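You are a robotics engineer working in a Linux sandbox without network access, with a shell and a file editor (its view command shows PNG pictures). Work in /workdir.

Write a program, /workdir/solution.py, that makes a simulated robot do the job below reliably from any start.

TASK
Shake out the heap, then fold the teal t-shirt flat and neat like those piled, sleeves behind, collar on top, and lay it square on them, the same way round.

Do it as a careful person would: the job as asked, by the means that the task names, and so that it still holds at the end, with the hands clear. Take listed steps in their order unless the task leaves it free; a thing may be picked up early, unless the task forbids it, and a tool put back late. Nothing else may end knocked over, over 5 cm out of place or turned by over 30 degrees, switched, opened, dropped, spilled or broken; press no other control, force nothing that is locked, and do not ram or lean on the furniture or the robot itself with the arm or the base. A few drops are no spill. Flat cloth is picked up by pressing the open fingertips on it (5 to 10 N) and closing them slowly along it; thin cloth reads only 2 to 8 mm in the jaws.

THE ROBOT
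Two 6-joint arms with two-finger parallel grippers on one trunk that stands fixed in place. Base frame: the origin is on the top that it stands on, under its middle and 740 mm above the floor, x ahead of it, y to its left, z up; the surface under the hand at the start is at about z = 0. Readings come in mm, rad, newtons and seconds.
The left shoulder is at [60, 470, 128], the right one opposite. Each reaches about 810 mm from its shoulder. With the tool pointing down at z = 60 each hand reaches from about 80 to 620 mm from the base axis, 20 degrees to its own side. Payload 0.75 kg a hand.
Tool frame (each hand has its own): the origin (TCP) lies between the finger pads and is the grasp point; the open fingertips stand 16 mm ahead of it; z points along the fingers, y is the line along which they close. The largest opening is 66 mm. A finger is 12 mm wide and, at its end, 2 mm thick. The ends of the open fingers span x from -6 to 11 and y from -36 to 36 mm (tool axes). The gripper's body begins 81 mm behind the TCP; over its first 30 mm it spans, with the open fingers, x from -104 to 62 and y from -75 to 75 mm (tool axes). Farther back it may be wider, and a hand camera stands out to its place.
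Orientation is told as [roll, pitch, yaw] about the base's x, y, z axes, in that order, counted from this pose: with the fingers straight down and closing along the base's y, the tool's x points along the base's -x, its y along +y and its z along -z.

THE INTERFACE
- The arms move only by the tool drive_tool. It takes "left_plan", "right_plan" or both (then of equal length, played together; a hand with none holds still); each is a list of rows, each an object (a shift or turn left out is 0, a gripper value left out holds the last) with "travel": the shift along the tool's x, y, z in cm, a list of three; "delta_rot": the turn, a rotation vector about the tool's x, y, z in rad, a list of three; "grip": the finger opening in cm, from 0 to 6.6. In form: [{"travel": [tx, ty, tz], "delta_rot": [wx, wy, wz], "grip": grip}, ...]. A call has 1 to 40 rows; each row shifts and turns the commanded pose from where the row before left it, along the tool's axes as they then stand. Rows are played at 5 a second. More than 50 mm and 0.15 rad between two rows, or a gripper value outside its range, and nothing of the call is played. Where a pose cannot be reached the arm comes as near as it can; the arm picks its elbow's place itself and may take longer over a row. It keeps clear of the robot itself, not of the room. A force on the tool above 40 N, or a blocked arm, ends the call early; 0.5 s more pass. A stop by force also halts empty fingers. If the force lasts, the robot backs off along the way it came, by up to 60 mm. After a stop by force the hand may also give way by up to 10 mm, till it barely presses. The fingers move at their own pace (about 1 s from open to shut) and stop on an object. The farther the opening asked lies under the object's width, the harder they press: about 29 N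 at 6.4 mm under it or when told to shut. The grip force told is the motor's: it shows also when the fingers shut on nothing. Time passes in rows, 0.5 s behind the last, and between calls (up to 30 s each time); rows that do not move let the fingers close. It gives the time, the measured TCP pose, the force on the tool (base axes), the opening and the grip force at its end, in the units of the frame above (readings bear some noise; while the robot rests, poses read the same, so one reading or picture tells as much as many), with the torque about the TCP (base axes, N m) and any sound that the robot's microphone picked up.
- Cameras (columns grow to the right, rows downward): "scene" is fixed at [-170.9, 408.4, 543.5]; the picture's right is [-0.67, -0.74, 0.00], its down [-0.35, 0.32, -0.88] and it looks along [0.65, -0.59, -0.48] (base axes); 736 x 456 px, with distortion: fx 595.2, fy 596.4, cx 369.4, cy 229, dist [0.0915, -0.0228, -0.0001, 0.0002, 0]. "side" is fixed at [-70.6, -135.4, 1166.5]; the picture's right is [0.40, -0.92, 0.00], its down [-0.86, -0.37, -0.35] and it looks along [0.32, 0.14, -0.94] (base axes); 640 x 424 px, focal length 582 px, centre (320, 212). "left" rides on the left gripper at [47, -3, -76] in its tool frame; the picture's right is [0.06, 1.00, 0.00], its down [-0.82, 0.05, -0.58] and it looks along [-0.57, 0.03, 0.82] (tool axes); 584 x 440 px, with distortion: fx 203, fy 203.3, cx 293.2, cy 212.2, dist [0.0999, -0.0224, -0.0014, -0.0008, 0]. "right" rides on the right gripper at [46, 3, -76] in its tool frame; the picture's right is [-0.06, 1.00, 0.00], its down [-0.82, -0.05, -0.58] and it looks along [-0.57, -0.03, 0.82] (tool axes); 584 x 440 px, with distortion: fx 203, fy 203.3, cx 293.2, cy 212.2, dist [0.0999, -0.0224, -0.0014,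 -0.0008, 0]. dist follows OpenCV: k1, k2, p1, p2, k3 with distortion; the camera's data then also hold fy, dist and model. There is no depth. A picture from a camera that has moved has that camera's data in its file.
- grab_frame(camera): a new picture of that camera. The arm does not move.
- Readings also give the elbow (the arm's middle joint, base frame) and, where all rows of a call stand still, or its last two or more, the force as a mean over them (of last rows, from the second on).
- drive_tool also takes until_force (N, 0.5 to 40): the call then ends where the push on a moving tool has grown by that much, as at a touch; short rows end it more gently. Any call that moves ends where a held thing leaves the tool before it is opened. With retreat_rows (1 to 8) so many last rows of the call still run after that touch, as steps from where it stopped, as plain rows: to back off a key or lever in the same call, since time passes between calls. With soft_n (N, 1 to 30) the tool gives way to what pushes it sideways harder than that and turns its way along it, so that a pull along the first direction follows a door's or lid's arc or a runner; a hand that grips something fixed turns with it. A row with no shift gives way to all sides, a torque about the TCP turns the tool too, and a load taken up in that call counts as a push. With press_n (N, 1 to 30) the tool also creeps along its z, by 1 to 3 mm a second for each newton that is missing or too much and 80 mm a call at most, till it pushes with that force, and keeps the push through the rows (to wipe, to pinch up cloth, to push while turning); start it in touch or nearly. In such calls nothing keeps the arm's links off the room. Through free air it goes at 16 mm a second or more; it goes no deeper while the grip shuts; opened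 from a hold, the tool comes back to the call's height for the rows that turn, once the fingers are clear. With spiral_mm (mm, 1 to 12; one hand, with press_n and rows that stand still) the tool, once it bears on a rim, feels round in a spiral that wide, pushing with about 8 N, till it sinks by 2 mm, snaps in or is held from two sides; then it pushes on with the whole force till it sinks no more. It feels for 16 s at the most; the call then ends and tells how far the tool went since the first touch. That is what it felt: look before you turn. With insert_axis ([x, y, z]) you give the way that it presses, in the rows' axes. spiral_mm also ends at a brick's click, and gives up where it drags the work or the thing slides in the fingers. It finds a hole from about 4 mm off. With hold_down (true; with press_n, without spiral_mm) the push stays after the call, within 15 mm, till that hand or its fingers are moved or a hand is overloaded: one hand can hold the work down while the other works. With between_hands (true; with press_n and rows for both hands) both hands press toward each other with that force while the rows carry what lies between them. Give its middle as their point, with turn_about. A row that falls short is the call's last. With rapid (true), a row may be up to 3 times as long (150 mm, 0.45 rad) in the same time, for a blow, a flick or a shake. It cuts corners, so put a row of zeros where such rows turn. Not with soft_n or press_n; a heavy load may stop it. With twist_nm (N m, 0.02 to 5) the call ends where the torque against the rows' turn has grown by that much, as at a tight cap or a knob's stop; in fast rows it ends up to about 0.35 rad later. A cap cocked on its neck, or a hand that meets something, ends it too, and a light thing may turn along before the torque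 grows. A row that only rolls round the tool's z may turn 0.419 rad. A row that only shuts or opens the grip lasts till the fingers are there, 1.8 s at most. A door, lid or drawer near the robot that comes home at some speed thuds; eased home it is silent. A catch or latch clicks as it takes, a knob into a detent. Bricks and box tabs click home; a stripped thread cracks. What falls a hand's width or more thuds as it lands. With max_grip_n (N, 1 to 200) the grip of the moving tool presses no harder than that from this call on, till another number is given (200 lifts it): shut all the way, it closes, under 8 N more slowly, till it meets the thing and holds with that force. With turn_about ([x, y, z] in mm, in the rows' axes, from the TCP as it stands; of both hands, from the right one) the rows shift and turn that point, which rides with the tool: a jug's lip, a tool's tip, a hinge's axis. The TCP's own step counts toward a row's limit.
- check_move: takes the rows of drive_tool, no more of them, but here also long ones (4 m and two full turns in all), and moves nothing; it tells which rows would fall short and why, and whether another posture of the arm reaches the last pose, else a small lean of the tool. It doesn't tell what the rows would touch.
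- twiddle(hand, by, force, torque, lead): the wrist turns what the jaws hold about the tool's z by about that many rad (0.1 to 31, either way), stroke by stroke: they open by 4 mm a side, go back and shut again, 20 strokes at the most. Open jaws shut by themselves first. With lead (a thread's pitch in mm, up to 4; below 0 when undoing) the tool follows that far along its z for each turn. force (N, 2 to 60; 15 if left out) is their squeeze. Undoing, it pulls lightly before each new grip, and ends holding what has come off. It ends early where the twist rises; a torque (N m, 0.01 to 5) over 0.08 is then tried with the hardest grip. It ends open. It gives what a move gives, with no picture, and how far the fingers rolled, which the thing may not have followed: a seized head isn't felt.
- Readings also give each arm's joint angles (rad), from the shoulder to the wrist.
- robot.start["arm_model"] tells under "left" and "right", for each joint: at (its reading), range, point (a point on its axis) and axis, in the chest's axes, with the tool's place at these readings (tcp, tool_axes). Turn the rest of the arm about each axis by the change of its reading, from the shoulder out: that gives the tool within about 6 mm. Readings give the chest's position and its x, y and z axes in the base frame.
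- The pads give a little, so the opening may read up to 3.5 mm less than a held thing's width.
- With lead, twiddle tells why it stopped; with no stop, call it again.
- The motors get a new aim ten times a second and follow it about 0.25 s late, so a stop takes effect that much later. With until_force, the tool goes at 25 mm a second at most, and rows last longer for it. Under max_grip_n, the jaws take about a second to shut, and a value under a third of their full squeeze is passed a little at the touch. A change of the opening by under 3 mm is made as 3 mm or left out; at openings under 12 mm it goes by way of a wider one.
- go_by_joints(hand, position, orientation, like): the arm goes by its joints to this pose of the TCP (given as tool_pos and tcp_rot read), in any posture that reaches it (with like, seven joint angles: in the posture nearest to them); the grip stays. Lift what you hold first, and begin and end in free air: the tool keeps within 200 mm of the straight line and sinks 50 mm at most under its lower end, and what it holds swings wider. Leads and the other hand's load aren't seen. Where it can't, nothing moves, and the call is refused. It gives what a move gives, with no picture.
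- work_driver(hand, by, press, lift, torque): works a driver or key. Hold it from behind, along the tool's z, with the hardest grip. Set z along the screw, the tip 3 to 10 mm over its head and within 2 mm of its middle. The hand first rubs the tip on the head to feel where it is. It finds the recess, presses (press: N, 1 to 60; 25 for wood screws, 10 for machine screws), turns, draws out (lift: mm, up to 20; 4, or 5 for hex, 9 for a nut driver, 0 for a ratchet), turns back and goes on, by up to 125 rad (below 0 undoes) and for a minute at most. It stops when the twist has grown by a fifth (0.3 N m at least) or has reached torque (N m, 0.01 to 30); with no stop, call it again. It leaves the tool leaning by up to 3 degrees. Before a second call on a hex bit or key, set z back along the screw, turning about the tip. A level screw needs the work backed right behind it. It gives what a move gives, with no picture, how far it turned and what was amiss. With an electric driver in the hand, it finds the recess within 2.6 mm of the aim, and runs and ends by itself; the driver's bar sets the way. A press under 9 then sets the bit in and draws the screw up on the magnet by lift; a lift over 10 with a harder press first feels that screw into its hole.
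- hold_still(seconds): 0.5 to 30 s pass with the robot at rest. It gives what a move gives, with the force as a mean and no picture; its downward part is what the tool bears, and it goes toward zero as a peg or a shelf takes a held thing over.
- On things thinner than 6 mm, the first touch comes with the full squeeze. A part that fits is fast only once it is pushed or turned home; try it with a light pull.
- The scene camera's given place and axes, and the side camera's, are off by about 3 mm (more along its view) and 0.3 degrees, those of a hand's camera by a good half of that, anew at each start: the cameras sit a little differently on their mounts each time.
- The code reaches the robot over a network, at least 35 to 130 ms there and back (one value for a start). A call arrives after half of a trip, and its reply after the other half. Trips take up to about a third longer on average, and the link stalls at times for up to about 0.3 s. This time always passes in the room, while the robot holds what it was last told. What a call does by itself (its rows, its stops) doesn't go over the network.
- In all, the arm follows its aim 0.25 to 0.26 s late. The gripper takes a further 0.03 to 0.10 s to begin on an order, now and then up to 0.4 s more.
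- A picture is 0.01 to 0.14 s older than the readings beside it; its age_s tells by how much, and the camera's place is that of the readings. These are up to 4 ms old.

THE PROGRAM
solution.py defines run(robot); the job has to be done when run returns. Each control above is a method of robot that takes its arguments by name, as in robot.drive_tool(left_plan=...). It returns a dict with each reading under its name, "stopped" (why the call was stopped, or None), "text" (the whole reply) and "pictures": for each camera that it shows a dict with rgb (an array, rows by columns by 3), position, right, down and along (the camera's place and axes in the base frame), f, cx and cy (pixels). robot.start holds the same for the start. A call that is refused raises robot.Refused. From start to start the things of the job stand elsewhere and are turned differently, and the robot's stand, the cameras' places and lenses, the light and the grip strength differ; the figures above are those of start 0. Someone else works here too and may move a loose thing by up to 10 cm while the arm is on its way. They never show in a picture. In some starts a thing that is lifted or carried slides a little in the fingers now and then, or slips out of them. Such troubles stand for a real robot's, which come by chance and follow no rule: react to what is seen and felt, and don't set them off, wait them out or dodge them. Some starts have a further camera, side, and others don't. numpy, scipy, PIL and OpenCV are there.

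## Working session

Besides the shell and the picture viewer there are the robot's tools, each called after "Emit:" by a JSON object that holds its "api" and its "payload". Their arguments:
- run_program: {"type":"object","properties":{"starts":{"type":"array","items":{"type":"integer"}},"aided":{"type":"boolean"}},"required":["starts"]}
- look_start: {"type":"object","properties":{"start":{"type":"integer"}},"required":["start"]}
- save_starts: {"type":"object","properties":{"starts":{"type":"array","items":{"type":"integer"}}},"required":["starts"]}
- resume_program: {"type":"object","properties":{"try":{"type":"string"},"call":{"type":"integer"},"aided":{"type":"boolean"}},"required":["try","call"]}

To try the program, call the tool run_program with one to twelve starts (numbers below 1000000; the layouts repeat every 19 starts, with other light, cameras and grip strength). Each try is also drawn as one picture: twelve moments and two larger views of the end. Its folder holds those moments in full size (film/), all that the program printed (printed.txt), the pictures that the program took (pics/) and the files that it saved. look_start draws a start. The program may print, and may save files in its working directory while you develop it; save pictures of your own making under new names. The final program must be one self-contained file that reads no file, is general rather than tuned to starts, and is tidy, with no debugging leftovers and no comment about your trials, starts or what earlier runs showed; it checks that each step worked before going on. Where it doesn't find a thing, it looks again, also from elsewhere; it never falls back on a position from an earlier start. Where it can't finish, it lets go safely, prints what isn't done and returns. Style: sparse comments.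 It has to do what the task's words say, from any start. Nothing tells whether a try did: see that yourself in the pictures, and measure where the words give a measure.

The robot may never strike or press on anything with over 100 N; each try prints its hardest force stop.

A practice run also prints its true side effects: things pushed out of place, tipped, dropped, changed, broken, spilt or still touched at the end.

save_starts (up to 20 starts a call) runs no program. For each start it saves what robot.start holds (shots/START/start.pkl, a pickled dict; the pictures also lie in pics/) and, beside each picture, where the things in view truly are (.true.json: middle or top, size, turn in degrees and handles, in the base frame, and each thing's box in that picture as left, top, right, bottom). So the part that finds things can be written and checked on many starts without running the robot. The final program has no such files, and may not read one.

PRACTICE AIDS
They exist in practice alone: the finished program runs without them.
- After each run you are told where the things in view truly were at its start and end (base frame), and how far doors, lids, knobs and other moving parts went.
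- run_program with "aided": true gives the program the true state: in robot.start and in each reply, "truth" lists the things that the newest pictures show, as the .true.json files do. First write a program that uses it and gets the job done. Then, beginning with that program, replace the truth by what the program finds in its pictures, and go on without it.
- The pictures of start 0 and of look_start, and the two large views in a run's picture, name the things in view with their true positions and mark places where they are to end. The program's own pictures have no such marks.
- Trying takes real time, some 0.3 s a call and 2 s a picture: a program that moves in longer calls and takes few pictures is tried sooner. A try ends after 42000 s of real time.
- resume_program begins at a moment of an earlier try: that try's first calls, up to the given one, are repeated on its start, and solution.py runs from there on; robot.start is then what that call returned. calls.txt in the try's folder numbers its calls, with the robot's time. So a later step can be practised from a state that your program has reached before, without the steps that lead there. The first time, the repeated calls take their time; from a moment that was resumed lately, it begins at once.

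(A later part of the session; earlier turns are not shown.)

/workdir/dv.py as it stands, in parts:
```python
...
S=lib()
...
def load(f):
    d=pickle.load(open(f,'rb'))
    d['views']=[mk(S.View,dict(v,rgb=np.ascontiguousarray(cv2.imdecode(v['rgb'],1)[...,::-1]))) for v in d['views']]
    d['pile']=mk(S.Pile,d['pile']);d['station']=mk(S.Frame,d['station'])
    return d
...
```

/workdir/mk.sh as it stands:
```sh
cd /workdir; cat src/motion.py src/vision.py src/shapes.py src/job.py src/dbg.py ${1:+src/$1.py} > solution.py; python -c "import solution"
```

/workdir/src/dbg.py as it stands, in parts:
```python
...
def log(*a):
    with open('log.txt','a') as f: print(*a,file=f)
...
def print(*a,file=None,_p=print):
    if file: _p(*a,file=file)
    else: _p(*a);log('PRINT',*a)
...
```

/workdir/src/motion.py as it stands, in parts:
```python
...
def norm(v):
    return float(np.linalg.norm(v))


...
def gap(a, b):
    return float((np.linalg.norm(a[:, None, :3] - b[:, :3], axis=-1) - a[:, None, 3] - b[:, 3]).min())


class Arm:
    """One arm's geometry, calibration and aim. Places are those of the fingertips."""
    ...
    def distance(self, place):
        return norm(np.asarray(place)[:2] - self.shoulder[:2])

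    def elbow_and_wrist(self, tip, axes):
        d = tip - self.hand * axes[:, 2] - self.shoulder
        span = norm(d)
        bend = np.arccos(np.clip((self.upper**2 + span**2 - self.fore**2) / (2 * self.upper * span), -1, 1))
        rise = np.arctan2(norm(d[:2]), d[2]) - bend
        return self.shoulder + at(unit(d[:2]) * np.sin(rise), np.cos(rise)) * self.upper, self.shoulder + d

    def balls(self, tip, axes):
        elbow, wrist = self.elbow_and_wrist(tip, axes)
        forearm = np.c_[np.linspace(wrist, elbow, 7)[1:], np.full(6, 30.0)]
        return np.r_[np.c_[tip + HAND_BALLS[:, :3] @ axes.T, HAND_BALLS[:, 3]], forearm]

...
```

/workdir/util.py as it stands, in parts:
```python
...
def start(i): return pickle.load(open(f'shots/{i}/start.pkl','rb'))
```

```bash
cd /workdir && cat src/e22.py dv.py fake4.py; ./mk.sh; cat > mast.py <<'E'
import pickle,numpy as np,solution as S,collections,re
d=pickle.load(open('runs/034_start38/mast.pkl','rb'))
s0=pickle.load(open('shots/0/start.pkl','rb'))
arms={n:S.Arm(n,s0) for n in('left','right')}
print(collections.Counter(re.sub(r'[-\d.]+','#',t)[:200] for *_,t in d).most_common(12))
for kind in('mast','base'):
    g=np.array([(S.gap(arms[a].balls(*p),arms[a].fixed),'meet' in t) for a,k,p,t in d if k==kind])
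    for lo in range(-60,60,6):
        m=(g[:,0]>=lo)&(g[:,0]<lo+6)
        if m.any(): print(kind,lo,m.sum(),int(g[m,1].sum()))
E
python mast.py
```

```text
def experiment(robot):
    j=Job(robot) if 'arm_model' in robot.start else resumed(robot,'024_start38');m=j.mover;rng=np.random.default_rng(1);out=[]
    for a in j.arms: a.errors[:]=0;a.adopt(*a.reading)
    m.travel({a:dict(tip=a.home,yaw=0.,lean=UPRIGHT) for a in j.arms})
    for r in j.arms[:1]:
      for kind,n in (('mast',700),('base',500)):
        k=0
        while k<n:
            if kind=='mast': b=rng.uniform(-.6,2.6)*r.side;c=np.zeros(2);place=heading(b)*rng.uniform(80,220);z=rng.choice([5.,20.,60.,140.,260.,300.])
            else: b=rng.uniform(-2.9,.4)*r.side;c=r.shoulder[:2];place=c+heading(b)*rng.uniform(130,290);z=rng.choice([20.,60.,140.,260.,300.])
            yaw=r.azimuth(place)+rng.uniform(-2.7,2.7);lean=heading(rng.uniform(0,6.3))*rng.uniform(0,.7);tip=at(place,z)
            axes=r.axes_for(tip,yaw,lean);cl=gap(r.balls(tip,axes),r.fixed)
            if not -25<cl<(35 if kind=='mast' else 70): continue
            k+=1;st=r.state();rows=[]
            for step in (dict(tip=at(r.shoulder[:2]+heading(r.azimuth(place)/2)*300,300),yaw=yaw/2),dict(tip=at(place+heading(b)*110,z+30),yaw=yaw,lean=lean),dict(tip=tip)):
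                rr,poses,s2=r.leg(step,1);rows+=rr;r.restore(s2)
            pose=r.command;r.restore(st)
            try: t=robot.check_move(**{r.name+'_plan':rows})['text']
            except robot.Refused as e: t='refused '+str(e)
            out.append((r.name,kind,pose,t))
    pickle.dump(out,open('mast.pkl','wb'))
"""dump viewer helpers"""
import pickle,glob,sys,os,importlib.util
import numpy as np,cv2
def lib():
    src=''.join(open(f'/workdir/src/{n}.py').read() for n in ('motion','vision','shapes','job'))
    import types
    m=types.ModuleType('S');exec(compile(src,'S','exec'),m.__dict__);return m
S=lib()
def mk(cls,d):
    if not d: return None
    o=object.__new__(cls);o.__dict__.update(d);return o
def load(f):
    d=pickle.load(open(f,'rb'))
    d['views']=[mk(S.View,dict(v,rgb=np.ascontiguousarray(cv2.imdecode(v['rgb'],1)[...,::-1]))) for v in d['views']]
    d['pile']=mk(S.Pile,d['pile']);d['station']=mk(S.Frame,d['station'])
    return d
def mosaic(views,h,slant=1.3):
    acc=np.zeros(S.MAP_X.shape+(3,));w=np.zeros(S.MAP_X.shape)
    for v in views:
        p=v.plan(h,slant).astype(float)
        k=(p.max(-1)>0)*(0.02+(S.is_teal(p)|v.is_wood(p))*1.0)*(v.focal[0]/v.position[2])**2
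        acc+=p*k[...,None];w+=k
    return (acc/np.maximum(w,1e-9)[...,None]).astype(np.uint8)
class Canvas:
    def __init__(s,img,box=(-150,650,-480,480),z=1.0):
        s.z=z;(u0,v0),(u1,v1)=S.cells([(box[1],box[3]),(box[0],box[2])]).astype(int)
        u0,v0=max(u0,0),max(v0,0);s.o=np.array([u0,v0])
        s.im=cv2.resize(np.ascontiguousarray(img[v0:v1,u0:u1]),None,fx=z,fy=z,interpolation=cv2.INTER_CUBIC);s.sl=(slice(v0,v1),slice(u0,u1))
    def px(s,p): return np.round((S.cells(np.asarray(p)[...,:2])-s.o+.5)*s.z-.5).astype(np.int32)
    def line(s,p,c,closed=True): cv2.polylines(s.im,[s.px(p)],closed,c,1)
    def dot(s,p,c,r=3): cv2.circle(s.im,tuple(int(a) for a in s.px(p)),r,c,-1)
    def mask(s,m,c):
        m=cv2.resize(m[s.sl].astype(np.uint8),s.im.shape[1::-1],interpolation=cv2.INTER_NEAREST)
        cv2.drawContours(s.im,cv2.findContours(m,cv2.RETR_LIST,cv2.CHAIN_APPROX_NONE)[0],-1,c,1)
    def text(s,t,row=0): cv2.putText(s.im,t,(4,14+14*row),0,.45,(255,255,0),1)
def sheet(ims,cols,out='/workdir/v/a.png'):
    h=max(i.shape[0] for i in ims);w=max(i.shape[1] for i in ims)
    ims=[np.pad(i,((0,h-i.shape[0]+2),(0,w-i.shape[1]+2),(0,0))) for i in ims]
    while len(ims)%cols: ims.append(ims[0]*0)
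    cv2.imwrite(out,np.vstack([np.hstack(ims[i:i+cols]) for i in range(0,len(ims),cols)])[...,::-1])
def draw(f,z=1.0,box=(-150,650,-480,480),fit=False):
    d=load(f);h=d['height'];c=Canvas(mosaic(d['views'],h),box,z)
    if 'close' not in f:
        s=S.Sight(d['views'],h,d['pile']);c.mask(s.cloth,(255,0,255))
        if fit and len(s.points):
            m=s.points.mean(0);c=Canvas(mosaic(d['views'],h),(m[0]-fit,m[0]+fit,m[1]-fit,m[1]+fit),z);c.mask(s.cloth,(255,0,255))
    st=os.path.dirname(f)+'/state.pkl'
    if os.path.exists(st) and not fit: c.mask(pickle.load(open(st,'rb'))['table'],(0,0,255))
    if d['pile']: c.line(d['pile'].corners()[[0,2,6,4]],(255,0,0))
    if d['station'] and 'survey' in f: c.line(d['station'].place(S.SHIRT_OUTLINE),(255,255,255))
    c.text(f.split('runs/')[-1][:-4]);return c.im
if __name__=='__main__':
    cols=int(sys.argv[1]);z=float(sys.argv[2]);fit=int(sys.argv[3])
    fs=[f for a in sys.argv[4:] for f in sorted(glob.glob('/workdir/runs/'+a+'*.pkl')) if 'state' not in f]
    sheet([draw(f,z,fit=fit) for f in fs],cols)
from fake import *
import re
np.set_printoptions(precision=1,suppress=True)
for r in [f for a in sys.argv[1:] for f in sorted(glob.glob('runs/'+a))]:
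    last=None
    for l in open(r+'/log.txt'):
        if l.startswith('  dump') and ' look ' in l: last=int(l.split()[1])
        if l.startswith('< fold_half'):
            n=[float(x) for x in re.findall(r'-?\d+\.?\d*',l.split('Frame')[1])];p=S.Frame(n[:2],np.radians(n[2]))
            j=job_from(f'{r}/{last:02d}_look.pkl');j.observe=lambda *a:j.sight;j.spy=lambda *a:0
            for a,(e,m) in zip(j.arms,pickle.load(open(r+'/state.pkl','rb'))['arms']): a.errors=e;a.adopt(a.true_tip(),a.reading[1])
            try:
                goal=S.Frame(p.place((180,0)),p.angle);j.flip(p,goal,0.);j.stack(S.Frame(goal.origin,goal.angle+np.pi));print(r,'ok')
            except S.Setback as e: print(r,e,[x.name+':'+str(x.lineno) for x in traceback.extract_tb(e.__traceback__)][0:4])
[('every row is in reach', 876), ("left hand would fall short: row # (row #: the arm would meet the robot's body; short by # mm and # rad; no clear posture reaches the last pose from here; it does with the tool turned by [#, #, #] rad ", 219), ("left hand would fall short: row # (row #: the arm would meet the robot's body; short by # mm and # rad; no clear posture reaches the last pose from here)", 83), ("left hand would fall short: row #, # (row #: the arm would meet the robot's body; short by # mm and # rad; another posture of the arm reaches the last pose)", 7), ("left hand would fall short: row # (row #: the arm would meet the robot's body; short by # mm and # rad; another posture of the arm reaches the last pose)", 4), ("left hand would fall short: row #, # (row #: the arm would meet the robot's body; short by # mm and # rad; no clear posture reaches the last pose from here; it does with the tool turned by [#, #, #] r", 3), ("left hand would fall short: row #, # (row #: the arm would meet the robot's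 body; short by # mm and # rad; no clear posture reaches the last pose from here)", 2), ('left hand would fall short: row # (row #: joint # at its end (# is at the shoulder); short by # mm and # rad; no clear posture reaches the last pose from here; it does with the tool turned by [#, #, #', 2), ('left hand would fall short: row # (row #: joint # at its end (# is at the shoulder); short by # mm and # rad; no clear posture reaches the last pose from here)', 2), ('left hand would fall short: row #, # (row #: joint # at its end (# is at the shoulder); short by # mm and # rad; no clear posture reaches the last pose from here)', 2)]
mast -30 6 6
mast -24 42 41
mast -18 53 51
mast -12 45 37
mast -6 52 21
mast 0 63 15
mast 6 89 9
mast 12 85 6
mast 18 80 6
mast 24 107 3
mast 30 78 0
base -30 3 3
base -24 11 9
base -18 12 11
base -12 6 5
base -6 24 17
base 0 28 17
base 6 38 17
base 12 35 11
base 18 31 7
base 24 33 10
base 30 44 1
base 36 27 0
base 42 41 6
base 48 53 4
base 54 50 2
```

```bash
cd /workdir && cat > mast.py <<'E'
import pickle,numpy as np,solution as S,collections,re
np.set_printoptions(precision=0,suppress=True,linewidth=200)
d=pickle.load(open('runs/034_start38/mast.pkl','rb'))
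s0=pickle.load(open('shots/0/start.pkl','rb'))
arms={n:S.Arm(n,s0) for n in('left','right')}
for a,k,p,t in d:
    r=arms[a];b=r.balls(*p);f=r.fixed
    G=np.linalg.norm(b[:,None,:3]-f[:,:3],axis=-1)-b[:,None,3]-f[:,3]
    i,j=np.unravel_index(G.argmin(),G.shape)
    if 'meet' in t and G.min()>4:
        m=re.search(r'short: (row [\d, ]+).*?short by ([\d.]+) mm and ([\d.]+)',t)
        el,wr=r.elbow_and_wrist(*p)
        print(k,f'{G.min():.0f} ball {i} fixed {j}',b[i,:3]-(r.shoulder*[1,1,0] if k=='base' else 0),'tip',p[0]-(r.shoulder*[1,1,0] if k=='base' else 0),'wristd %.0f'%r.distance(wr),m.groups())
E
python mast.py | sort -s -k1,1 | head -120
```

```text
base 5 ball 1 fixed 22 [130.  25. 110.] tip [138.  48.  60.] wristd 114 ('row 3 ', '6.0', '0.0')
base 27 ball 0 fixed 22 [-128.  -94.   70.] tip [-127.  -93.   60.] wristd 182 ('row 3 ', '22.0', '0.0')
base 9 ball 3 fixed 22 [ 91.  -8. 157.] tip [148.  43.  60.] wristd 114 ('row 3 ', '10.0', '0.0')
base 9 ball 0 fixed 22 [122. -69.  70.] tip [120. -67.  60.] wristd 187 ('row 3 ', '9.0', '0.0')
base 10 ball 4 fixed 22 [-94. -79. 131.] tip [ -99. -133.   20.] wristd 181 ('row 3 ', '8.0', '0.0')
base 50 ball 6 fixed 22 [-151.  -75.  130.] tip [-193.  -97.   20.] wristd 205 ('row 3 ', '20.0', '0.0')
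base 27 ball 0 fixed 22 [-118. -106.   70.] tip [-117. -106.   60.] wristd 168 ('row 3 ', '4.0', '0.0')
base 27 ball 0 fixed 22 [-143.  -83.   28.] tip [-138.  -87.   20.] wristd 244 ('row 3 ', '78.0', '0.0')
base 28 ball 0 fixed 22 [-128.  -96.   69.] tip [-125.  -98.   60.] wristd 189 ('row 3 ', '41.0', '0.0')
base 18 ball 4 fixed 22 [-89. -83. 142.] tip [-178.  -60.   60.] wristd 129 ('row 3 ', '35.0', '0.0')
base 19 ball 0 fixed 22 [150.  14.  70.] tip [150.  13.  60.] wristd 152 ('row 3 ', '4.0', '0.0')
base 10 ball 4 fixed 22 [-104.  -76.  123.] tip [ -36. -158.   60.] wristd 133 ('row 3 ', '15.0', '0.0')
base 13 ball 0 fixed 22 [-103. -111.   28.] tip [ -97. -111.   20.] wristd 239 ('row 3 ', '28.0', '0.0')
base 10 ball 0 fixed 22 [ -92. -107.   70.] tip [ -90. -105.   60.] wristd 189 ('row 3 ', '14.0', '0.0')
base 61 ball 4 fixed 22 [-161.  -83.  137.] tip [-201.  -82.   20.] wristd 242 ('row 3 ', '19.0', '0.0')
base 29 ball 0 fixed 22 [-123. -104.   69.] tip [-118. -103.   60.] wristd 257 ('row 3 ', '9.0', '0.0')
base 17 ball 6 fixed 22 [-120.  -35.  132.] tip [-156.  -57.   20.] wristd 167 ('row 3 ', '66.0', '0.0')
base 57 ball 0 fixed 22 [-177.  -68.   70.] tip [-176.  -66.   60.] wristd 223 ('row 3 ', '48.0', '0.0')
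base 5 ball 0 fixed 22 [   1. -136.   70.] tip [   1. -136.   60.] wristd 141 ('row 3 ', '11.0', '0.0')
base 23 ball 4 fixed 22 [-127.  -80.  116.] tip [-204.  -86.   20.] wristd 186 ('row 3 ', '44.0', '0.0')
base 19 ball 0 fixed 22 [ -86. -124.   69.] tip [ -89. -121.   60.] wristd 193 ('row 3 ', '8.0', '0.0')
base 17 ball 0 fixed 22 [  93. -116.   70.] tip [  93. -115.   60.] wristd 148 ('row 3 ', '5.0', '0.0')
base 44 ball 0 fixed 22 [-157.  -82.   70.] tip [-156.  -81.   60.] wristd 194 ('row 3 ', '46.0', '0.0')
base 6 ball 4 fixed 22 [  -5. -111.  138.] tip [  -5. -146.   20.] wristd 176 ('row 3 ', '11.0', '0.0')
base 10 ball 4 fixed 22 [-108.  -79.  116.] tip [-206. -131.   60.] wristd 109 ('row 3 ', '4.0', '0.0')
base 44 ball 3 fixed 22 [-125. -115.  122.] tip [-186.  -81.   20.] wristd 248 ('row 3 ', '16.0', '0.0')
base 12 ball 3 fixed 22 [119. -35. 132.] tip [143. -82.  20.] wristd 169 ('row 3 ', '10.0', '0.0')
base 56 ball 3 fixed 22 [-140. -121.  121.] tip [-189.  -70.   20.] wristd 263 ('row 3 ', '19.0', '0.0')
base 12 ball 4 fixed 22 [ -32. -116.  136.] tip [ -32. -159.   20.] wristd 180 ('row 3 ', '3.0', '0.0')
base 42 ball 4 fixed 22 [-157.  -38.  134.] tip [-165.  -85.   20.] wristd 242 ('row 3 ', '59.0', '0.0')
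base 22 ball 0 fixed 22 [118. -97.  70.] tip [118. -97.  60.] wristd 161 ('row 3 ', '5.0', '0.0')
base 17 ball 4 fixed 22 [-118.  -71.  123.] tip [-140. -136.   20.] wristd 170 ('row 3 ', '9.0', '0.0')
base 14 ball 0 fixed 22 [108. -96.  70.] tip [108. -97.  60.] wristd 142 ('row 3 ', '7.0', '0.0')
base 18 ball 0 fixed 22 [140. -50.  69.] tip [139. -54.  60.] wristd 167 ('row 3 ', '6.0', '0.0')
base 43 ball 5 fixed 0 [ -71. -357.   71.] tip [   8. -244.   20.] wristd 355 ('row 2, 3 ', '48.0', '0.157')
base 29 ball 5 fixed 22 [ -84. -107.  156.] tip [-179.  -51.   60.] wristd 155 ('row 3 ', '68.0', '0.0')
base 29 ball 1 fixed 22 [-153.  -83.   75.] tip [-148.  -83.   20.] wristd 187 ('row 3 ', '31.0', '0.0')
base 7 ball 0 fixed 22 [136.  23.  70.] tip [137.  26.  60.] wristd 140 ('row 3 ', '17.0', '0.0')
base 53 ball 8 fixed 6 [ -89. -360.  227.] tip [ -99. -223.   60.] wristd 371 ('row 2 ', '42.0', '0.07')
base 17 ball 0 fixed 22 [-148.  -45.   30.] tip [-146.  -44.   20.] wristd 189 ('row 3 ', '55.0', '0.0')
base 5 ball 0 fixed 22 [ -75. -113.   70.] tip [ -73. -111.   60.] wristd 189 ('row 3 ', '6.0', '0.0')
base 44 ball 5 fixed 22 [-114. -120.  145.] tip [-186.  -96.   20.] wristd 203 ('row 3 ', '39.0', '0.0')
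base 29 ball 3 fixed 22 [-126. -100.  107.] tip [-213.  -96.   20.] wristd 192 ('row 3 ', '11.0', '0.0')
base 62 ball 8 fixed 4 [  -8. -386.  192.] tip [ -26. -256.   20.] wristd 386 ('row 2, 3 ', '32.0', '0.192')
base 68 ball 4 fixed 22 [-163.  -95.  139.] tip [-195. -100.   20.] wristd 258 ('row 3 ', '10.0', '0.0')
base 47 ball 0 fixed 22 [-167.  -65.   70.] tip [-166.  -63.   60.] wristd 214 ('row 3 ', '47.0', '0.0')
base 14 ball 0 fixed 22 [131. -63.  68.] tip [128. -68.  60.] wristd 200 ('row 3 ', '12.0', '0.0')
base 19 ball 4 fixed 22 [-131.  -14.  134.] tip [-169.  -43.   20.] wristd 178 ('row 3 ', '97.0', '0.0')
base 4 ball 0 fixed 22 [-95. -97.  69.] tip [-94. -93.  60.] wristd 212 ('row 3 ', '16.0', '0.0')
base 8 ball 0 fixed 22 [  87. -108.   69.] tip [  89. -105.   60.] wristd 176 ('row 3 ', '12.0', '0.0')
base 5 ball 4 fixed 22 [ 71. -41. 159.] tip [141. -65.  60.] wristd 103 ('row 3 ', '8.0', '0.0')
base 10 ball 0 fixed 22 [ -92. -107.   69.] tip [ -96. -103.   60.] wristd 184 ('row 3 ', '18.0', '0.0')
base 31 ball 1 fixed 22 [-133.  -88.  114.] tip [-137.  -95.   60.] wristd 140 ('row 3 ', '42.0', '0.0')
base 5 ball 3 fixed 22 [-77. -67. 144.] tip [ -32. -144.   60.] wristd 134 ('row 3 ', '20.0', '0.035')
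base 19 ball 1 fixed 22 [-130.  -99.   74.] tip [-120. -100.   20.] wristd 185 ('row 3 ', '12.0', '0.0')
base 49 ball 5 fixed 4 [ -93. -365.  169.] tip [-106. -269.   60.] wristd 313 ('row 2, 3 ', '74.0', '0.157')
base 13 ball 0 fixed 22 [-112.  -91.   70.] tip [-112.  -90.   60.] wristd 143 ('row 3 ', '5.0', '0.0')
base 9 ball 0 fixed 22 [135. -38.  69.] tip [131. -35.  60.] wristd 242 ('row 3 ', '7.0', '0.0')
base 11 ball 0 fixed 22 [ -49. -134.   70.] tip [ -48. -135.   60.] wristd 140 ('row 3 ', '11.0', '0.0')
base 26 ball 5 fixed 1 [ -95. -387.   94.] tip [ -62. -265.   20.] wristd 379 ('row 2, 3 ', '87.0', '0.244')
base 12 ball 3 fixed 22 [-95. -75. 136.] tip [-100. -117.   20.] wristd 177 ('row 3 ', '16.0', '0.0')
base 51 ball 4 fixed 22 [-169.  -38.  131.] tip [-195.  -86.   20.] wristd 206 ('row 3 ', '45.0', '0.0')
base 15 ball 0 fixed 22 [ -90. -116.   69.] tip [ -87. -118.   60.] wristd 157 ('row 3 ', '11.0', '0.017')
base 24 ball 0 fixed 22 [ -73. -144.   30.] tip [ -71. -144.   20.] wristd 203 ('row 3 ', '4.0', '0.0')
base 5 ball 0 fixed 22 [  67. -126.   29.] tip [  63. -126.   20.] wristd 196 ('row 3 ', '8.0', '0.0')
base 4 ball 0 fixed 22 [118. -67.  70.] tip [116. -65.  60.] wristd 190 ('row 3 ', '17.0', '0.0')
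base 18 ball 0 fixed 22 [-122.  -88.   70.] tip [-120.  -85.   60.] wristd 204 ('row 3 ', '33.0', '0.0')
base 7 ball 4 fixed 22 [   4. -114.  136.] tip [ -80. -162.   60.] wristd 131 ('row 3 ', '6.0', '0.017')
base 10 ball 0 fixed 22 [138. -28.  70.] tip [138. -30.  60.] wristd 130 ('row 3 ', '13.0', '0.0')
mast 8 ball 3 fixed 1 [ 51. -21. 109.] tip [95. 28.  5.] wristd 469 ('row 3 ', '5.0', '0.0')
mast 19 ball 4 fixed 3 [ -9.  66. 139.] tip [-40.  79.  20.] wristd 356 ('row 3 ', '6.0', '0.0')
mast 14 ball 4 fixed 1 [  9. -69.  95.] tip [ 86. -34.   5.] wristd 561 ('row 3 ', '9.0', '0.017')
mast 8 ball 4 fixed 1 [ 59.  12. 101.] tip [ 39. 103.  20.] wristd 454 ('row 3 ', '4.0', '0.0')
mast 8 ball 4 fixed 3 [ 32.  -1. 156.] tip [57. 73. 60.] wristd 510 ('row 3 ', '4.0', '0.0')
mast 14 ball 4 fixed 3 [  1.  57. 132.] tip [53. 61. 20.] wristd 409 ('row 3 ', '5.0', '0.0')
mast 9 ball 4 fixed 3 [-71.  18. 117.] tip [-29.  81.  20.] wristd 443 ('row 3 ', '11.0', '0.0')
mast 6 ball 3 fixed 2 [ 34.  13. 131.] tip [ 83. -12.  20.] wristd 484 ('row 3 ', '12.0', '0.0')
mast 8 ball 4 fixed 2 [  9.  48. 130.] tip [-33.  85.  20.] wristd 384 ('row 3 ', '8.0', '0.0')
mast 30 ball 6 fixed 22 [-13. 314.  70.] tip [  9. 217.   5.] wristd 172 ('row 2, 3 ', '30.0', '0.087')
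mast 22 ball 3 fixed 1 [ 52. -17. 130.] tip [77. 33. 20.] wristd 450 ('row 3 ', '6.0', '0.0')
mast 16 ball 4 fixed 1 [ -8.  69. 102.] tip [80. 42. 20.] wristd 349 ('row 3 ', '12.0', '0.0')
mast 13 ball 3 fixed 1 [ 53.  -0. 121.] tip [90. 20.  5.] wristd 435 ('row 3 ', '5.0', '0.0')
mast 24 ball 0 fixed 0 [37. 77. 29.] tip [35. 74. 20.] wristd 345 ('row 3 ', '8.0', '0.0')
mast 4 ball 3 fixed 3 [ 27.  -3. 158.] tip [42. 70. 60.] wristd 454 ('row 3 ', '5.0', '0.0')
mast 19 ball 3 fixed 22 [ 48. 304.  64.] tip [  0. 206.   5.] wristd 158 ('row 2, 3 ', '64.0', '0.122')
mast 26 ball 0 fixed 0 [-50.  71.  28.] tip [-49.  65.  20.] wristd 313 ('row 3 ', '5.0', '0.0')
mast 11 ball 4 fixed 2 [ 20.  47. 120.] tip [25. 92.  5.] wristd 372 ('row 3 ', '7.0', '0.0')
mast 5 ball 4 fixed 1 [23. 60. 77.] tip [117.  28.   5.] wristd 376 ('row 3 ', '7.0', '0.0')
mast 22 ball 0 fixed 0 [64. 54. 14.] tip [60. 54.  5.] wristd 428 ('row 3 ', '7.0', '0.017')
mast 14 ball 5 fixed 22 [ 12. 319.  97.] tip [ 51. 212.   5.] wristd 171 ('row 2, 3 ', '33.0', '0.175')
mast 5 ball 4 fixed 1 [ 32.  44. 106.] tip [-33.  74.   5.] wristd 370 ('row 3 ', '25.0', '0.0')
mast 14 ball 5 fixed 12 [-28. -15. 423.] tip [-66.  55. 300.] wristd 410 ('row 3 ', '96.0', '0.0')
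mast 9 ball 3 fixed 1 [48. 48. 80.] tip [121. -18.   5.] wristd 418 ('row 3 ', '7.0', '0.0')
mast 24 ball 6 fixed 1 [  9.  68. 110.] tip [-39. 100.   5.] wristd 376 ('row 3 ', '14.0', '0.0')
mast 23 ball 3 fixed 2 [-46.  64. 110.] tip [14. 90.  5.] wristd 370 ('row 3 ', '7.0', '0.0')
mast 9 ball 4 fixed 1 [ 24. -43. 119.] tip [87. -4. 20.] wristd 583 ('row 3 ', '7.0', '0.0')
mast 8 ball 3 fixed 3 [-52.  42. 120.] tip [-43.  87.   5.] wristd 390 ('row 3 ', '5.0', '0.0')
```

```bash
cd /workdir && cat > mast2.py <<'E'
import pickle,numpy as np,solution as S,collections,re
from scipy.optimize import minimize
np.set_printoptions(precision=0,suppress=True,linewidth=200)
d=pickle.load(open('runs/034_start38/mast.pkl','rb'))
s0=pickle.load(open('shots/0/start.pkl','rb'))
r=S.Arm('left',s0)
d=[x for x in d if 'row 2' not in x[3] and 'joint' not in x[3] and 'row 1' not in x[3]]
T=np.array([x[2][0] for x in d]);A=np.array([x[2][1] for x in d]);Y=np.array(['meet' in x[3] for x in d]);K=np.array([x[1]=='mast' for x in d])
FA=np.array([r.balls(*x[2])[9:] for x in d])
def model(x):
    H=np.array([[0,33,-10,x[0]],[0,-33,-10,x[0]],[0,0,-55,x[1]],[0,0,-118,x[2]],[0,x[3],x[4],x[5]],[0,-x[3],x[4],x[5]],[x[6],0,x[7],x[8]],[x[9],0,x[10],x[11]],[0,0,-170,x[12]],[0,0,-216,34]])
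    F=np.array([[0,0,15,x[13]],[0,0,70,x[14]]]+[[x[15]-.27*z,0,z,24] for z in range(110,700,30)]+[[60,470,25,x[16]],[60,470,x[17],x[18]],[60+x[19],470,x[20],x[21]]])
    return H,F
def gaps(x):
    H,F=model(x);P=T[:,None]+np.einsum('nij,kj->nki',A,H[:,:3]);P=np.concatenate([P,FA[:,:,:3]],1);R=np.r_[H[:,3],[30]*6]
    return (np.linalg.norm(P[:,:,None]-F[:,:3],axis=-1)-R[:,None]-F[:,3]).min((1,2))
x0=np.array([8,24,36,52,-112,24,-76,-125,32,42,-112,20,36,52,36,16,125,70,110,-130,50,70.])
def loss(x): g=gaps(x);return np.logaddexp(0,np.where(Y,g,-g)/2).sum()+(((x-x0)/10)**2).sum()/2
x=minimize(loss,x0,method='L-BFGS-B').x
H,F=model(x);print(H,F[:3],F[-3:],sep='\n');g=gaps(x)
for nm,k in(('mast',K),('base',~K)):
    print(nm,[(lo,int(m.sum()),int(Y[m].sum())) for lo in range(-24,40,4) for m in [(g>=lo)&(g<lo+4)&k]])
E
python mast2.py
```

```text
[[   0.   33.  -10.    5.]
 [   0.  -33.  -10.    5.]
 [   0.    0.  -55.   31.]
 [   0.    0. -118.   40.]
 [   0.   47.  -89.   26.]
 [   0.  -47.  -89.   26.]
 [ -87.    0. -129.   23.]
 [  37.    0. -120.   11.]
 [   0.    0. -170.   34.]
 [   0.    0. -216.   34.]]
[[  0.   0.  15.  60.]
 [  0.   0.  70.  35.]
 [-15.   0. 110.  24.]]
[[ 60. 470.  25. 123.]
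 [ 60. 470.  63.  99.]
 [-77. 470.  39.  85.]]
mast [(-24, 9, 9), (-20, 15, 15), (-16, 31, 30), (-12, 44, 41), (-8, 32, 29), (-4, 51, 33), (0, 57, 13), (4, 49, 5), (8, 55, 0), (12, 61, 1), (16, 54, 0), (20, 38, 0), (24, 55, 0), (28, 56, 0), (32, 38, 0), (36, 23, 0)]
base [(-24, 13, 13), (-20, 10, 10), (-16, 11, 10), (-12, 19, 19), (-8, 16, 12), (-4, 19, 15), (0, 27, 10), (4, 19, 1), (8, 18, 0), (12, 18, 0), (16, 24, 0), (20, 21, 0), (24, 19, 0), (28, 21, 0), (32, 22, 0), (36, 24, 0)]
```

```bash
cd /workdir && tail -30 runs/024_start41/log.txt | cut -c1-330; grep -h "TEXT\|SETBACK" runs/024_*/log.txt | cut -c1-220 | sed 's/[0-9.]\+/#/g' | sort | uniq -c | sort -rn | head -30
```

```text
During handling of the above exception, another exception occurred:

Traceback (most recent call last):
  File "solution.py", line 1563, in run
    try: (globals().get('experiment') or _run)(Spy(robot))
         ~~~~~~~~~~~~~~~~~~~~~~~~~~~~~~~~~~~~~^^^^^^^^^^^^
  File "solution.py", line 1487, in run
    job.recover()
    ~~~~~~~~~~~^^
  File "solution.py", line 1519, in g
    try: r=f(self,*a,**k)
           ~^^^^^^^^^^^^^
  File "solution.py", line 1433, in recover
    self.go({arm: [dict(grip=40), dict(tip=at(arm.tip, max(arm.tip[2], 140)))] for arm in free})
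    ~~~~~~~^^^^^^^^^^^^^^^^^^^^^^^^^^^^^^^^^^^^^^^^^^^^^^^^^^^^^^^^^^^^^^^^^^^^^^^^^^^^^^^^^^^^^
  File "solution.py", line 1552, in _go2
    try: return _go(self,paths,*a,**k)
                ~~~^^^^^^^^^^^^^^^^^^^
  File "solution.py", line 308, in go
    return self.go({arm: [{**path[0], **(path[1:] or [{}])[0]}] + path[2:] for arm, path in rest.items()},
           ~~~~~~~^^^^^^^^^^^^^^^^^^^^^^^^^^^^^^^^^^^^^^^^^^^^^^^^^^^^^^^^^^^^^^^^^^^^^^^^^^^^^^^^^^^^^^^^
  File "solution.py", line 1552, in _go2
    try: return _go(self,paths,*a,**k)
                ~~~^^^^^^^^^^^^^^^^^^^
  File "solution.py", line 312, in go
    raise Setback(why.split(";")[0])
<run_path>.Setback: out of reach, approached as far as the arm can: row 1 (row 1: the arm would meet the robot's body

      4   TEXT # # rows right hand out of reach, approached as far as the arm can: row # (row #: the arm would meet the robot's body; short by # mm and # rad)
      2   TEXT # # rows left hand out of reach, approached as far as the arm can: row # (row #: the arm is stretched; short by # mm and # rad)
      1   TEXT # # rows stopped in row # (left hand): the arm was blocked (hand on the robot's body); the commanded pose is now the measured one
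      1   TEXT # # rows left hand out of reach, approached as far as the arm can: row # (row #: the arm would meet the robot's body; short by # mm and # rad)
      1   SETBACK spread a hand has no cloth
      1   SETBACK recover out of reach, approached as far as the arm can: row # (row #: the arm would meet the robot's body
      1   SETBACK pinch a hand has no cloth
      1   SETBACK lay_flat out of reach, approached as far as the arm can: row # (row #: the arm would meet the robot's body
      1   SETBACK fold_side a side is not folded
```

```bash
cd /workdir && python fv.py 0.75 10 024_start38 024_start39 024_start43 024_start48 024_start55
```

```text
(no output)
```

View /workdir/v/a.png

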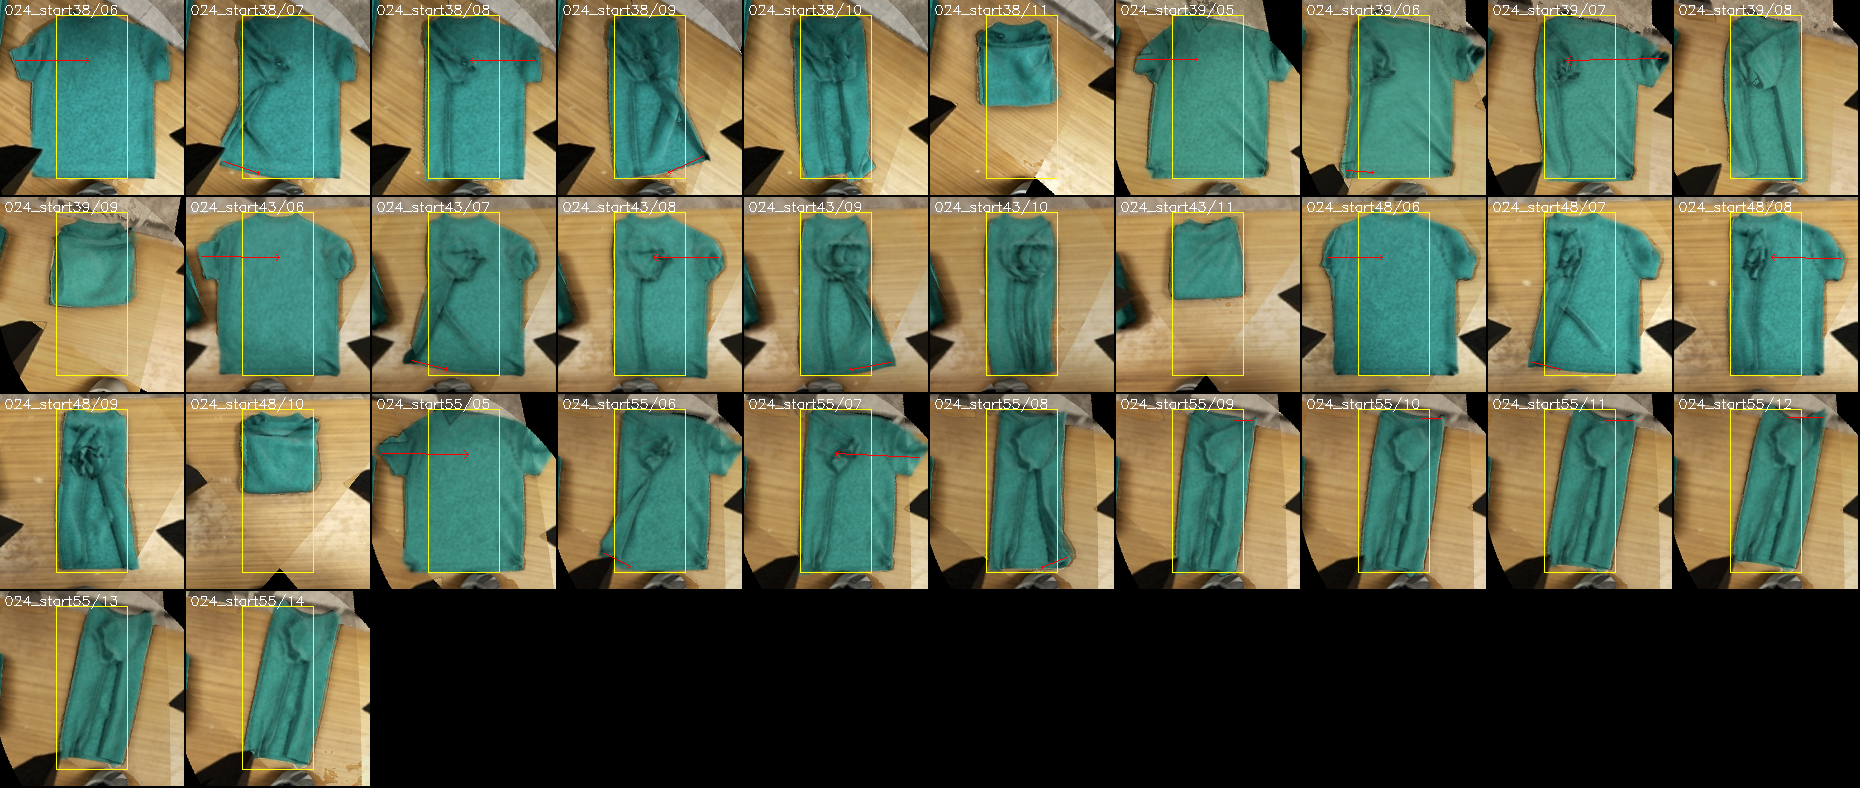

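```bash
cd /workdir && cat pl.py; python pl.py; cat fake.py; cat fake3.py; grep -n "def stack" -A22 old/src_024/job.py
```

```text
from dv import *
P=pickle.load(open('piles.pkl','rb'))
np.set_printoptions(precision=0,suppress=True)
for k in range(19):
    p=S.Pile(P[k][0],P[k][1]-np.pi/2,222,187,36)
    o=[]
    for s in (-100,40,105):
        o.append([round(S.norm(p.place((s,58*sd))-(60,470*sd))) for sd in (1,-1)])
    print(k,p.origin,round(np.degrees(S.wrap(p.angle))),o)
0 [506. 256.] -21 [[393, 782], [533, 804], [598, 822]]
1 [520. 136.] -47 [[487, 729], [621, 697], [684, 692]]
2 [473. 191.] -43 [[415, 750], [549, 715], [613, 708]]
3 [415.  85.] -61 [[448, 666], [578, 589], [640, 561]]
4 [ 301. -481.] 178 [[1068, 346], [1027, 209], [1014, 147]]
5 [273. 273.] 14 [[194, 675], [272, 745], [322, 784]]
6 [308. 139.] -62 [[332, 687], [465, 587], [528, 547]]
7 [485. 283.] -48 [[408, 849], [526, 797], [584, 780]]
8 [493. 154.] -11 [[421, 670], [552, 725], [614, 758]]
9 [ 50. 224.] 55 [[316, 579], [183, 696], [127, 753]]
10 [359. 337.] 8 [[212, 764], [338, 831], [400, 868]]
11 [368. 384.] 20 [[205, 800], [326, 892], [387, 938]]
12 [249. 295.] -17 [[143, 743], [277, 729], [341, 731]]
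13 [333. 121.] -31 [[329, 613], [465, 590], [528, 590]]
14 [344. 372.] -16 [[204, 832], [343, 834], [407, 842]]
15 [-150.  280.] -10 [[320, 778], [213, 709], [179, 685]]
16 [421. 180.] -30 [[358, 695], [498, 686], [563, 692]]
17 [425. 170.] -39 [[376, 704], [515, 674], [580, 669]]
18 [299. 149.] -22 [[285, 615], [410, 606], [471, 613]]
"""dry run of single steps on dumped states with an ideal robot"""
from dv import *
import traceback
class Fake:
    def __init__(s,start): s.start=start;s.job=None
    def drive_tool(s,**k):
        r=dict(s.start,stopped=None,text='')
        for a in s.job.arms:
            tip,ax=a.command
            r[a.name+'_tool_pos']=tip-S.TIP*ax[:,2];r[a.name+'_tcp_rot']=S.Rot.from_matrix(ax@S.FINGERS_DOWN).as_euler('xyz')
            r[a.name+'_opening']=a.grip or 3.;r[a.name+'_wrist_force']=[0,0,12]
        return r
def job_from(f):
    r=Fake(pickle.load(open('/workdir/shots/0/start.pkl','rb')));j=r.job=S.Job(r)
    d=load(f);st=pickle.load(open(os.path.dirname(f)+'/state.pkl','rb'))
    j.pile=d['pile'];j.table=S.depth_inside(st['table']);j.station=d['station'];j.sight=S.Sight(d['views'],d['height'],j.pile)
    j.eyes.glance=lambda arms:d['views']
    return j
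if __name__=='__main__':
    np.set_printoptions(precision=1,suppress=True)
    for f in [f for a in sys.argv[1:] for f in sorted(glob.glob('runs/'+a+'*.pkl'))]:
        j=job_from(f);j.plan_station();pg=j.plan_grasps;costs=[]
        def spy(g): r=pg(g);costs.append(round(r[1]) if r[0] else -1);return r
        j.plan_grasps=spy
        try:
            j.observe();hem=j.find_hem();fr=j.shirt_frame()
            what='flat' if fr else 'hem' if hem else 'spread'
            j.lay_flat(hem) if hem else j.spread()
            print(f[9:-4],what,'ok',costs)
        except S.Setback as e: print(f[9:-4],what,e,costs,[x.name for x in traceback.extract_tb(e.__traceback__)][1:4])
from fake import *
import re
np.set_printoptions(precision=1,suppress=True)
for r in [f for a in sys.argv[1:] for f in sorted(glob.glob('runs/'+a))]:
    last=None
    for l in open(r+'/log.txt'):
        if l.startswith('  dump') and ' look ' in l: last=int(l.split()[1])
        if l.startswith('> fold_half'):
            n=[float(x) for x in re.findall(r'-?\d+\.?\d*',l.split('Frame')[1])];fr=S.Frame(n[:2],np.radians(n[2]))
            j=job_from(f'{r}/{last:02d}_look.pkl');j.observe=lambda *a:j.sight;j.spy=lambda *a:0
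            for a,(e,m) in zip(j.arms,pickle.load(open(r+'/state.pkl','rb'))['arms']): a.errors=e;a.adopt(a.true_tip(),a.reading[1])
            try:
                st=j.strip_frame(fr);gs={a:j.end_grasp(st,a) for a in j.arms}
                print(r,[(st.coords(g.place),round(S.bearing(g.closing)-st.angle,2),g.opening) for g in gs.values()],round(j.plan_grasps(gs)[1]),end=' ')
                j.fold_half(st);print('ok')
            except S.Setback as e: print(r,e,[x.name+':'+str(x.lineno) for x in traceback.extract_tb(e.__traceback__)][0:4])
603:    def stack(self, packet):
604-        """Lift the packet by its fold and lay it face up on the pile."""
605-        pile = self.pile
606-        end = pile.length / 2 - 44
607-        spot = packet.place((23, 0))
608-        arm = self.arm_for(spot, pile.place((end, 0)), pile.place((-end, 0)))
609-        drift = arm.azimuth(pile.place((end, 0))) - arm.azimuth(spot)
610-        spin = drift + wrap(pile.angle - packet.angle - drift)
611-        # A deep pinch raises a ridge that keeps the hanging packet flat.
612-        self.pinch({arm: Grasp(spot, packet.along, opening=OPEN, spin=spin - drift, leeway=0.0)})
613-        self.carry({arm: [dict(tip=at(packet.place((s, 0)), z)) for s, z in self.lift]}, speed=150)
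614-        path = [dict(tip=at(pile.place((end + s, 0)), pile.height + z), lean=-k * pile.along) for s, z, k in self.descent]
615-        self.carry({arm: arm.route(path[0]["tip"], yaw=arm.yaw + spin, lean=UPRIGHT) + [dict(rows=3)]}, speed=150)
616-        self.spy("hang", arm)
617-        self.carry({arm: path[1:]}, speed=120)
618-        self.spy("down", arm)
619-        self.release({arm: pile.along}, 30)
620-
621-    lift = [(30, 75), (55, 130), (85, 180), (130, 290)]
622-    descent = [(-230, 260, 0), (-230, 185, 0), (-185, 175, 0), (-125, 140, 0.1), (-70, 90, 0.3), (-25, 40, 0.6), (0, 16, 0.6)]
623-
624-    def recover(self):
625-        """After a setback, put down what is still held and get the hands up."""
```

```bash
cd /workdir && cat > lk.py <<'E'
import re,sys,glob,numpy as np
for r in sorted(glob.glob('runs/'+sys.argv[1]+'_start*')):
    cur=None
    for l in open(r+'/log.txt'):
        if l.startswith(('> spread','> lay_flat','> turn_over')):
            if cur: print(r[5:],*cur)
            cur=[l.split()[1]]
        if l.startswith('  go') and cur is not None:
            m=re.findall(r'\| [lr] \[(.*?)\] e \[(.*?)\] F \[(.*?)\]',l)
            if len(m)==2:
                (a,ea,fa),(b,eb,fb)=[[np.array(x.split(),float) for x in y] for y in m]
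                if a[2] in(440,485):
                    h=np.linalg.norm(a-b)/2;u=(a-b)/2/h;cur.append(f'{h:.0f}:{h-np.linalg.norm(a+ea-b-eb)/2:.1f}/{(fb-fa)@u/2:.0f}')
    print(r[5:],*cur)
E
python lk.py 024
```

```text
024_start38 spread 125:-1.8/-4 150:1.2/8 175:1.0/7 190:0.3/6 203:0.7/7 214:-0.1/5 214:-2.4/0
024_start38 lay_flat 146:-3.3/0 146:-3.7/2 146:0.1/3
024_start38 lay_flat 146:0.5/1 146:0.9/1 146:2.3/6
024_start39 spread 125:-1.7/-2 150:1.1/8 175:-0.9/5 190:-1.6/4 203:-1.2/3 214:-2.9/-1 214:-2.7/-1
024_start39 lay_flat 140:-1.0/2 146:3.2/7 146:2.3/0
024_start41 spread 125:2.1/-2 150:4.5/7 175:3.8/4 190:2.9/4 203:3.2/5 214:2.8/-1 214:2.8/0
024_start41 lay_flat 121:1.4/-0 121:1.4/-0 121:2.0/-1
024_start42 spread 125:6.5/-4 150:9.0/9 138:10.4/6
024_start42 lay_flat 142:7.1/2 146:7.5/5 135:6.4/2
024_start42 turn_over 144:7.3/3 146:7.8/9 136:6.5/8
024_start42 lay_flat 146:6.1/3 146:6.1/3 137:7.6/3
024_start42 lay_flat 146:8.2/3 146:8.7/2 135:7.4/8
024_start43 spread 125:-1.9/2 150:-0.1/7 175:0.4/6 190:0.5/8 203:-0.0/4 214:-0.0/6 214:-3.5/3
024_start43 lay_flat 146:2.6/4 146:2.7/8 146:2.3/2
024_start43 lay_flat 139:0.2/1 146:2.8/5 146:1.7/2
024_start44 spread 125:7.0/-2 150:8.1/8 139:6.9/6
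024_start44 spread
024_start44 spread 132:8.0/4 150:8.7/6 139:7.6/2
024_start44 spread 150:4.7/2
024_start44 spread 144:-2.1/4 150:0.4/7 175:-0.8/8 190:-0.8/8 203:-0.8/8 214:-2.4/4 214:-1.8/2
024_start44 spread 150:0.4/4 150:0.6/4 175:2.4/5 190:2.3/3 203:2.3/3 214:1.2/3 214:0.8/5
024_start44 spread 150:-0.2/2 150:-0.7/0 175:0.1/5 190:0.6/3 203:0.1/7 214:-1.5/6 214:-4.8/2
024_start44 spread 150:-0.7/2 150:-0.7/1 175:1.7/5 190:1.2/6 203:0.8/6 214:-0.0/1 214:0.4/4
024_start45 spread 125:-1.8/-3 150:0.4/11 175:0.5/5 190:-0.1/6 203:-0.6/7 214:-0.0/6 214:-1.7/0
024_start45 lay_flat 140:-1.9/7 146:1.3/12 146:1.1/7
024_start45 lay_flat 134:1.4/2 146:4.9/5 146:4.2/8
024_start47 spread 125:2.6/5 150:4.5/5 175:5.0/8 190:4.0/5 203:4.5/6 214:5.0/6 214:3.2/2
024_start47 spread 150:3.5/4 150:3.5/7 175:5.9/6 190:4.4/8 203:5.4/2 214:4.8/3 214:1.7/0
024_start47 spread 150:-1.4/-2 150:-0.9/-3 175:1.1/5 190:1.5/7 203:2.0/6 214:0.5/5 214:-1.7/1
024_start47 lay_flat 146:4.6/6 146:4.6/6 146:3.5/0
024_start47 turn_over 146:1.4/0 146:1.4/2 146:-0.2/5
024_start47 lay_flat 144:3.2/6 146:4.7/6 146:7.1/8
024_start48 spread 125:-3.1/-6 150:1.5/10 175:0.5/8 190:-0.0/9 203:-0.5/7 214:-0.5/6 214:0.5/2
024_start48 lay_flat 146:-0.0/3 146:-0.5/3 146:-1.6/5
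024_start48 lay_flat 146:-1.0/3 146:-0.5/5 146:-1.5/6
024_start51 spread 125:3.5/1 150:5.9/7 175:5.2/4 190:4.8/5 203:4.5/3 214:4.4/3 214:2.4/1
024_start51 lay_flat 146:2.8/-0 146:4.2/1 146:3.6/-1
024_start53 spread 125:4.9/-4 150:6.5/7 140:7.4/0
024_start53 spread 150:-0.0/-7 150:1.0/-8 175:5.5/10 190:4.5/6 203:4.5/8 214:3.5/5 214:2.4/6
024_start53 lay_flat 146:4.9/6 146:4.9/8 146:5.5/-0
024_start53 turn_over 145:6.0/6 146:6.5/9 137:8.8/7
024_start53 lay_flat 146:7.5/4 146:8.0/2 135:6.0/9
024_start55 spread 125:2.8/-1 150:5.3/8 175:4.8/5 190:4.1/5 203:4.1/4 214:2.4/-2 214:1.5/1
024_start55 lay_flat 144:3.8/1 146:5.6/7 146:3.3/-1
024_start55 spread 150:3.4/-0 150:2.7/1 175:3.5/7 190:5.1/7 203:11.1/7 189:3.5/3
024_start55 spread 150:1.0/0 150:0.5/1 175:2.6/4 190:2.0/4 203:2.8/4 214:0.9/1 214:1.5/-1
024_start55 spread 150:3.2/-1 150:3.2/-0 175:5.2/5 190:6.1/5 203:8.9/6 191:3.1/2
024_start55 spread 150:0.2/0 150:0.6/-0 175:2.4/5 190:3.0/4 203:2.6/5 214:1.1/0 214:0.7/-0
024_start55 spread 150:-0.4/-2 150:-0.2/-1 175:2.1/5 190:2.4/4 203:2.8/4 214:1.5/1 214:-2.2/-1
```

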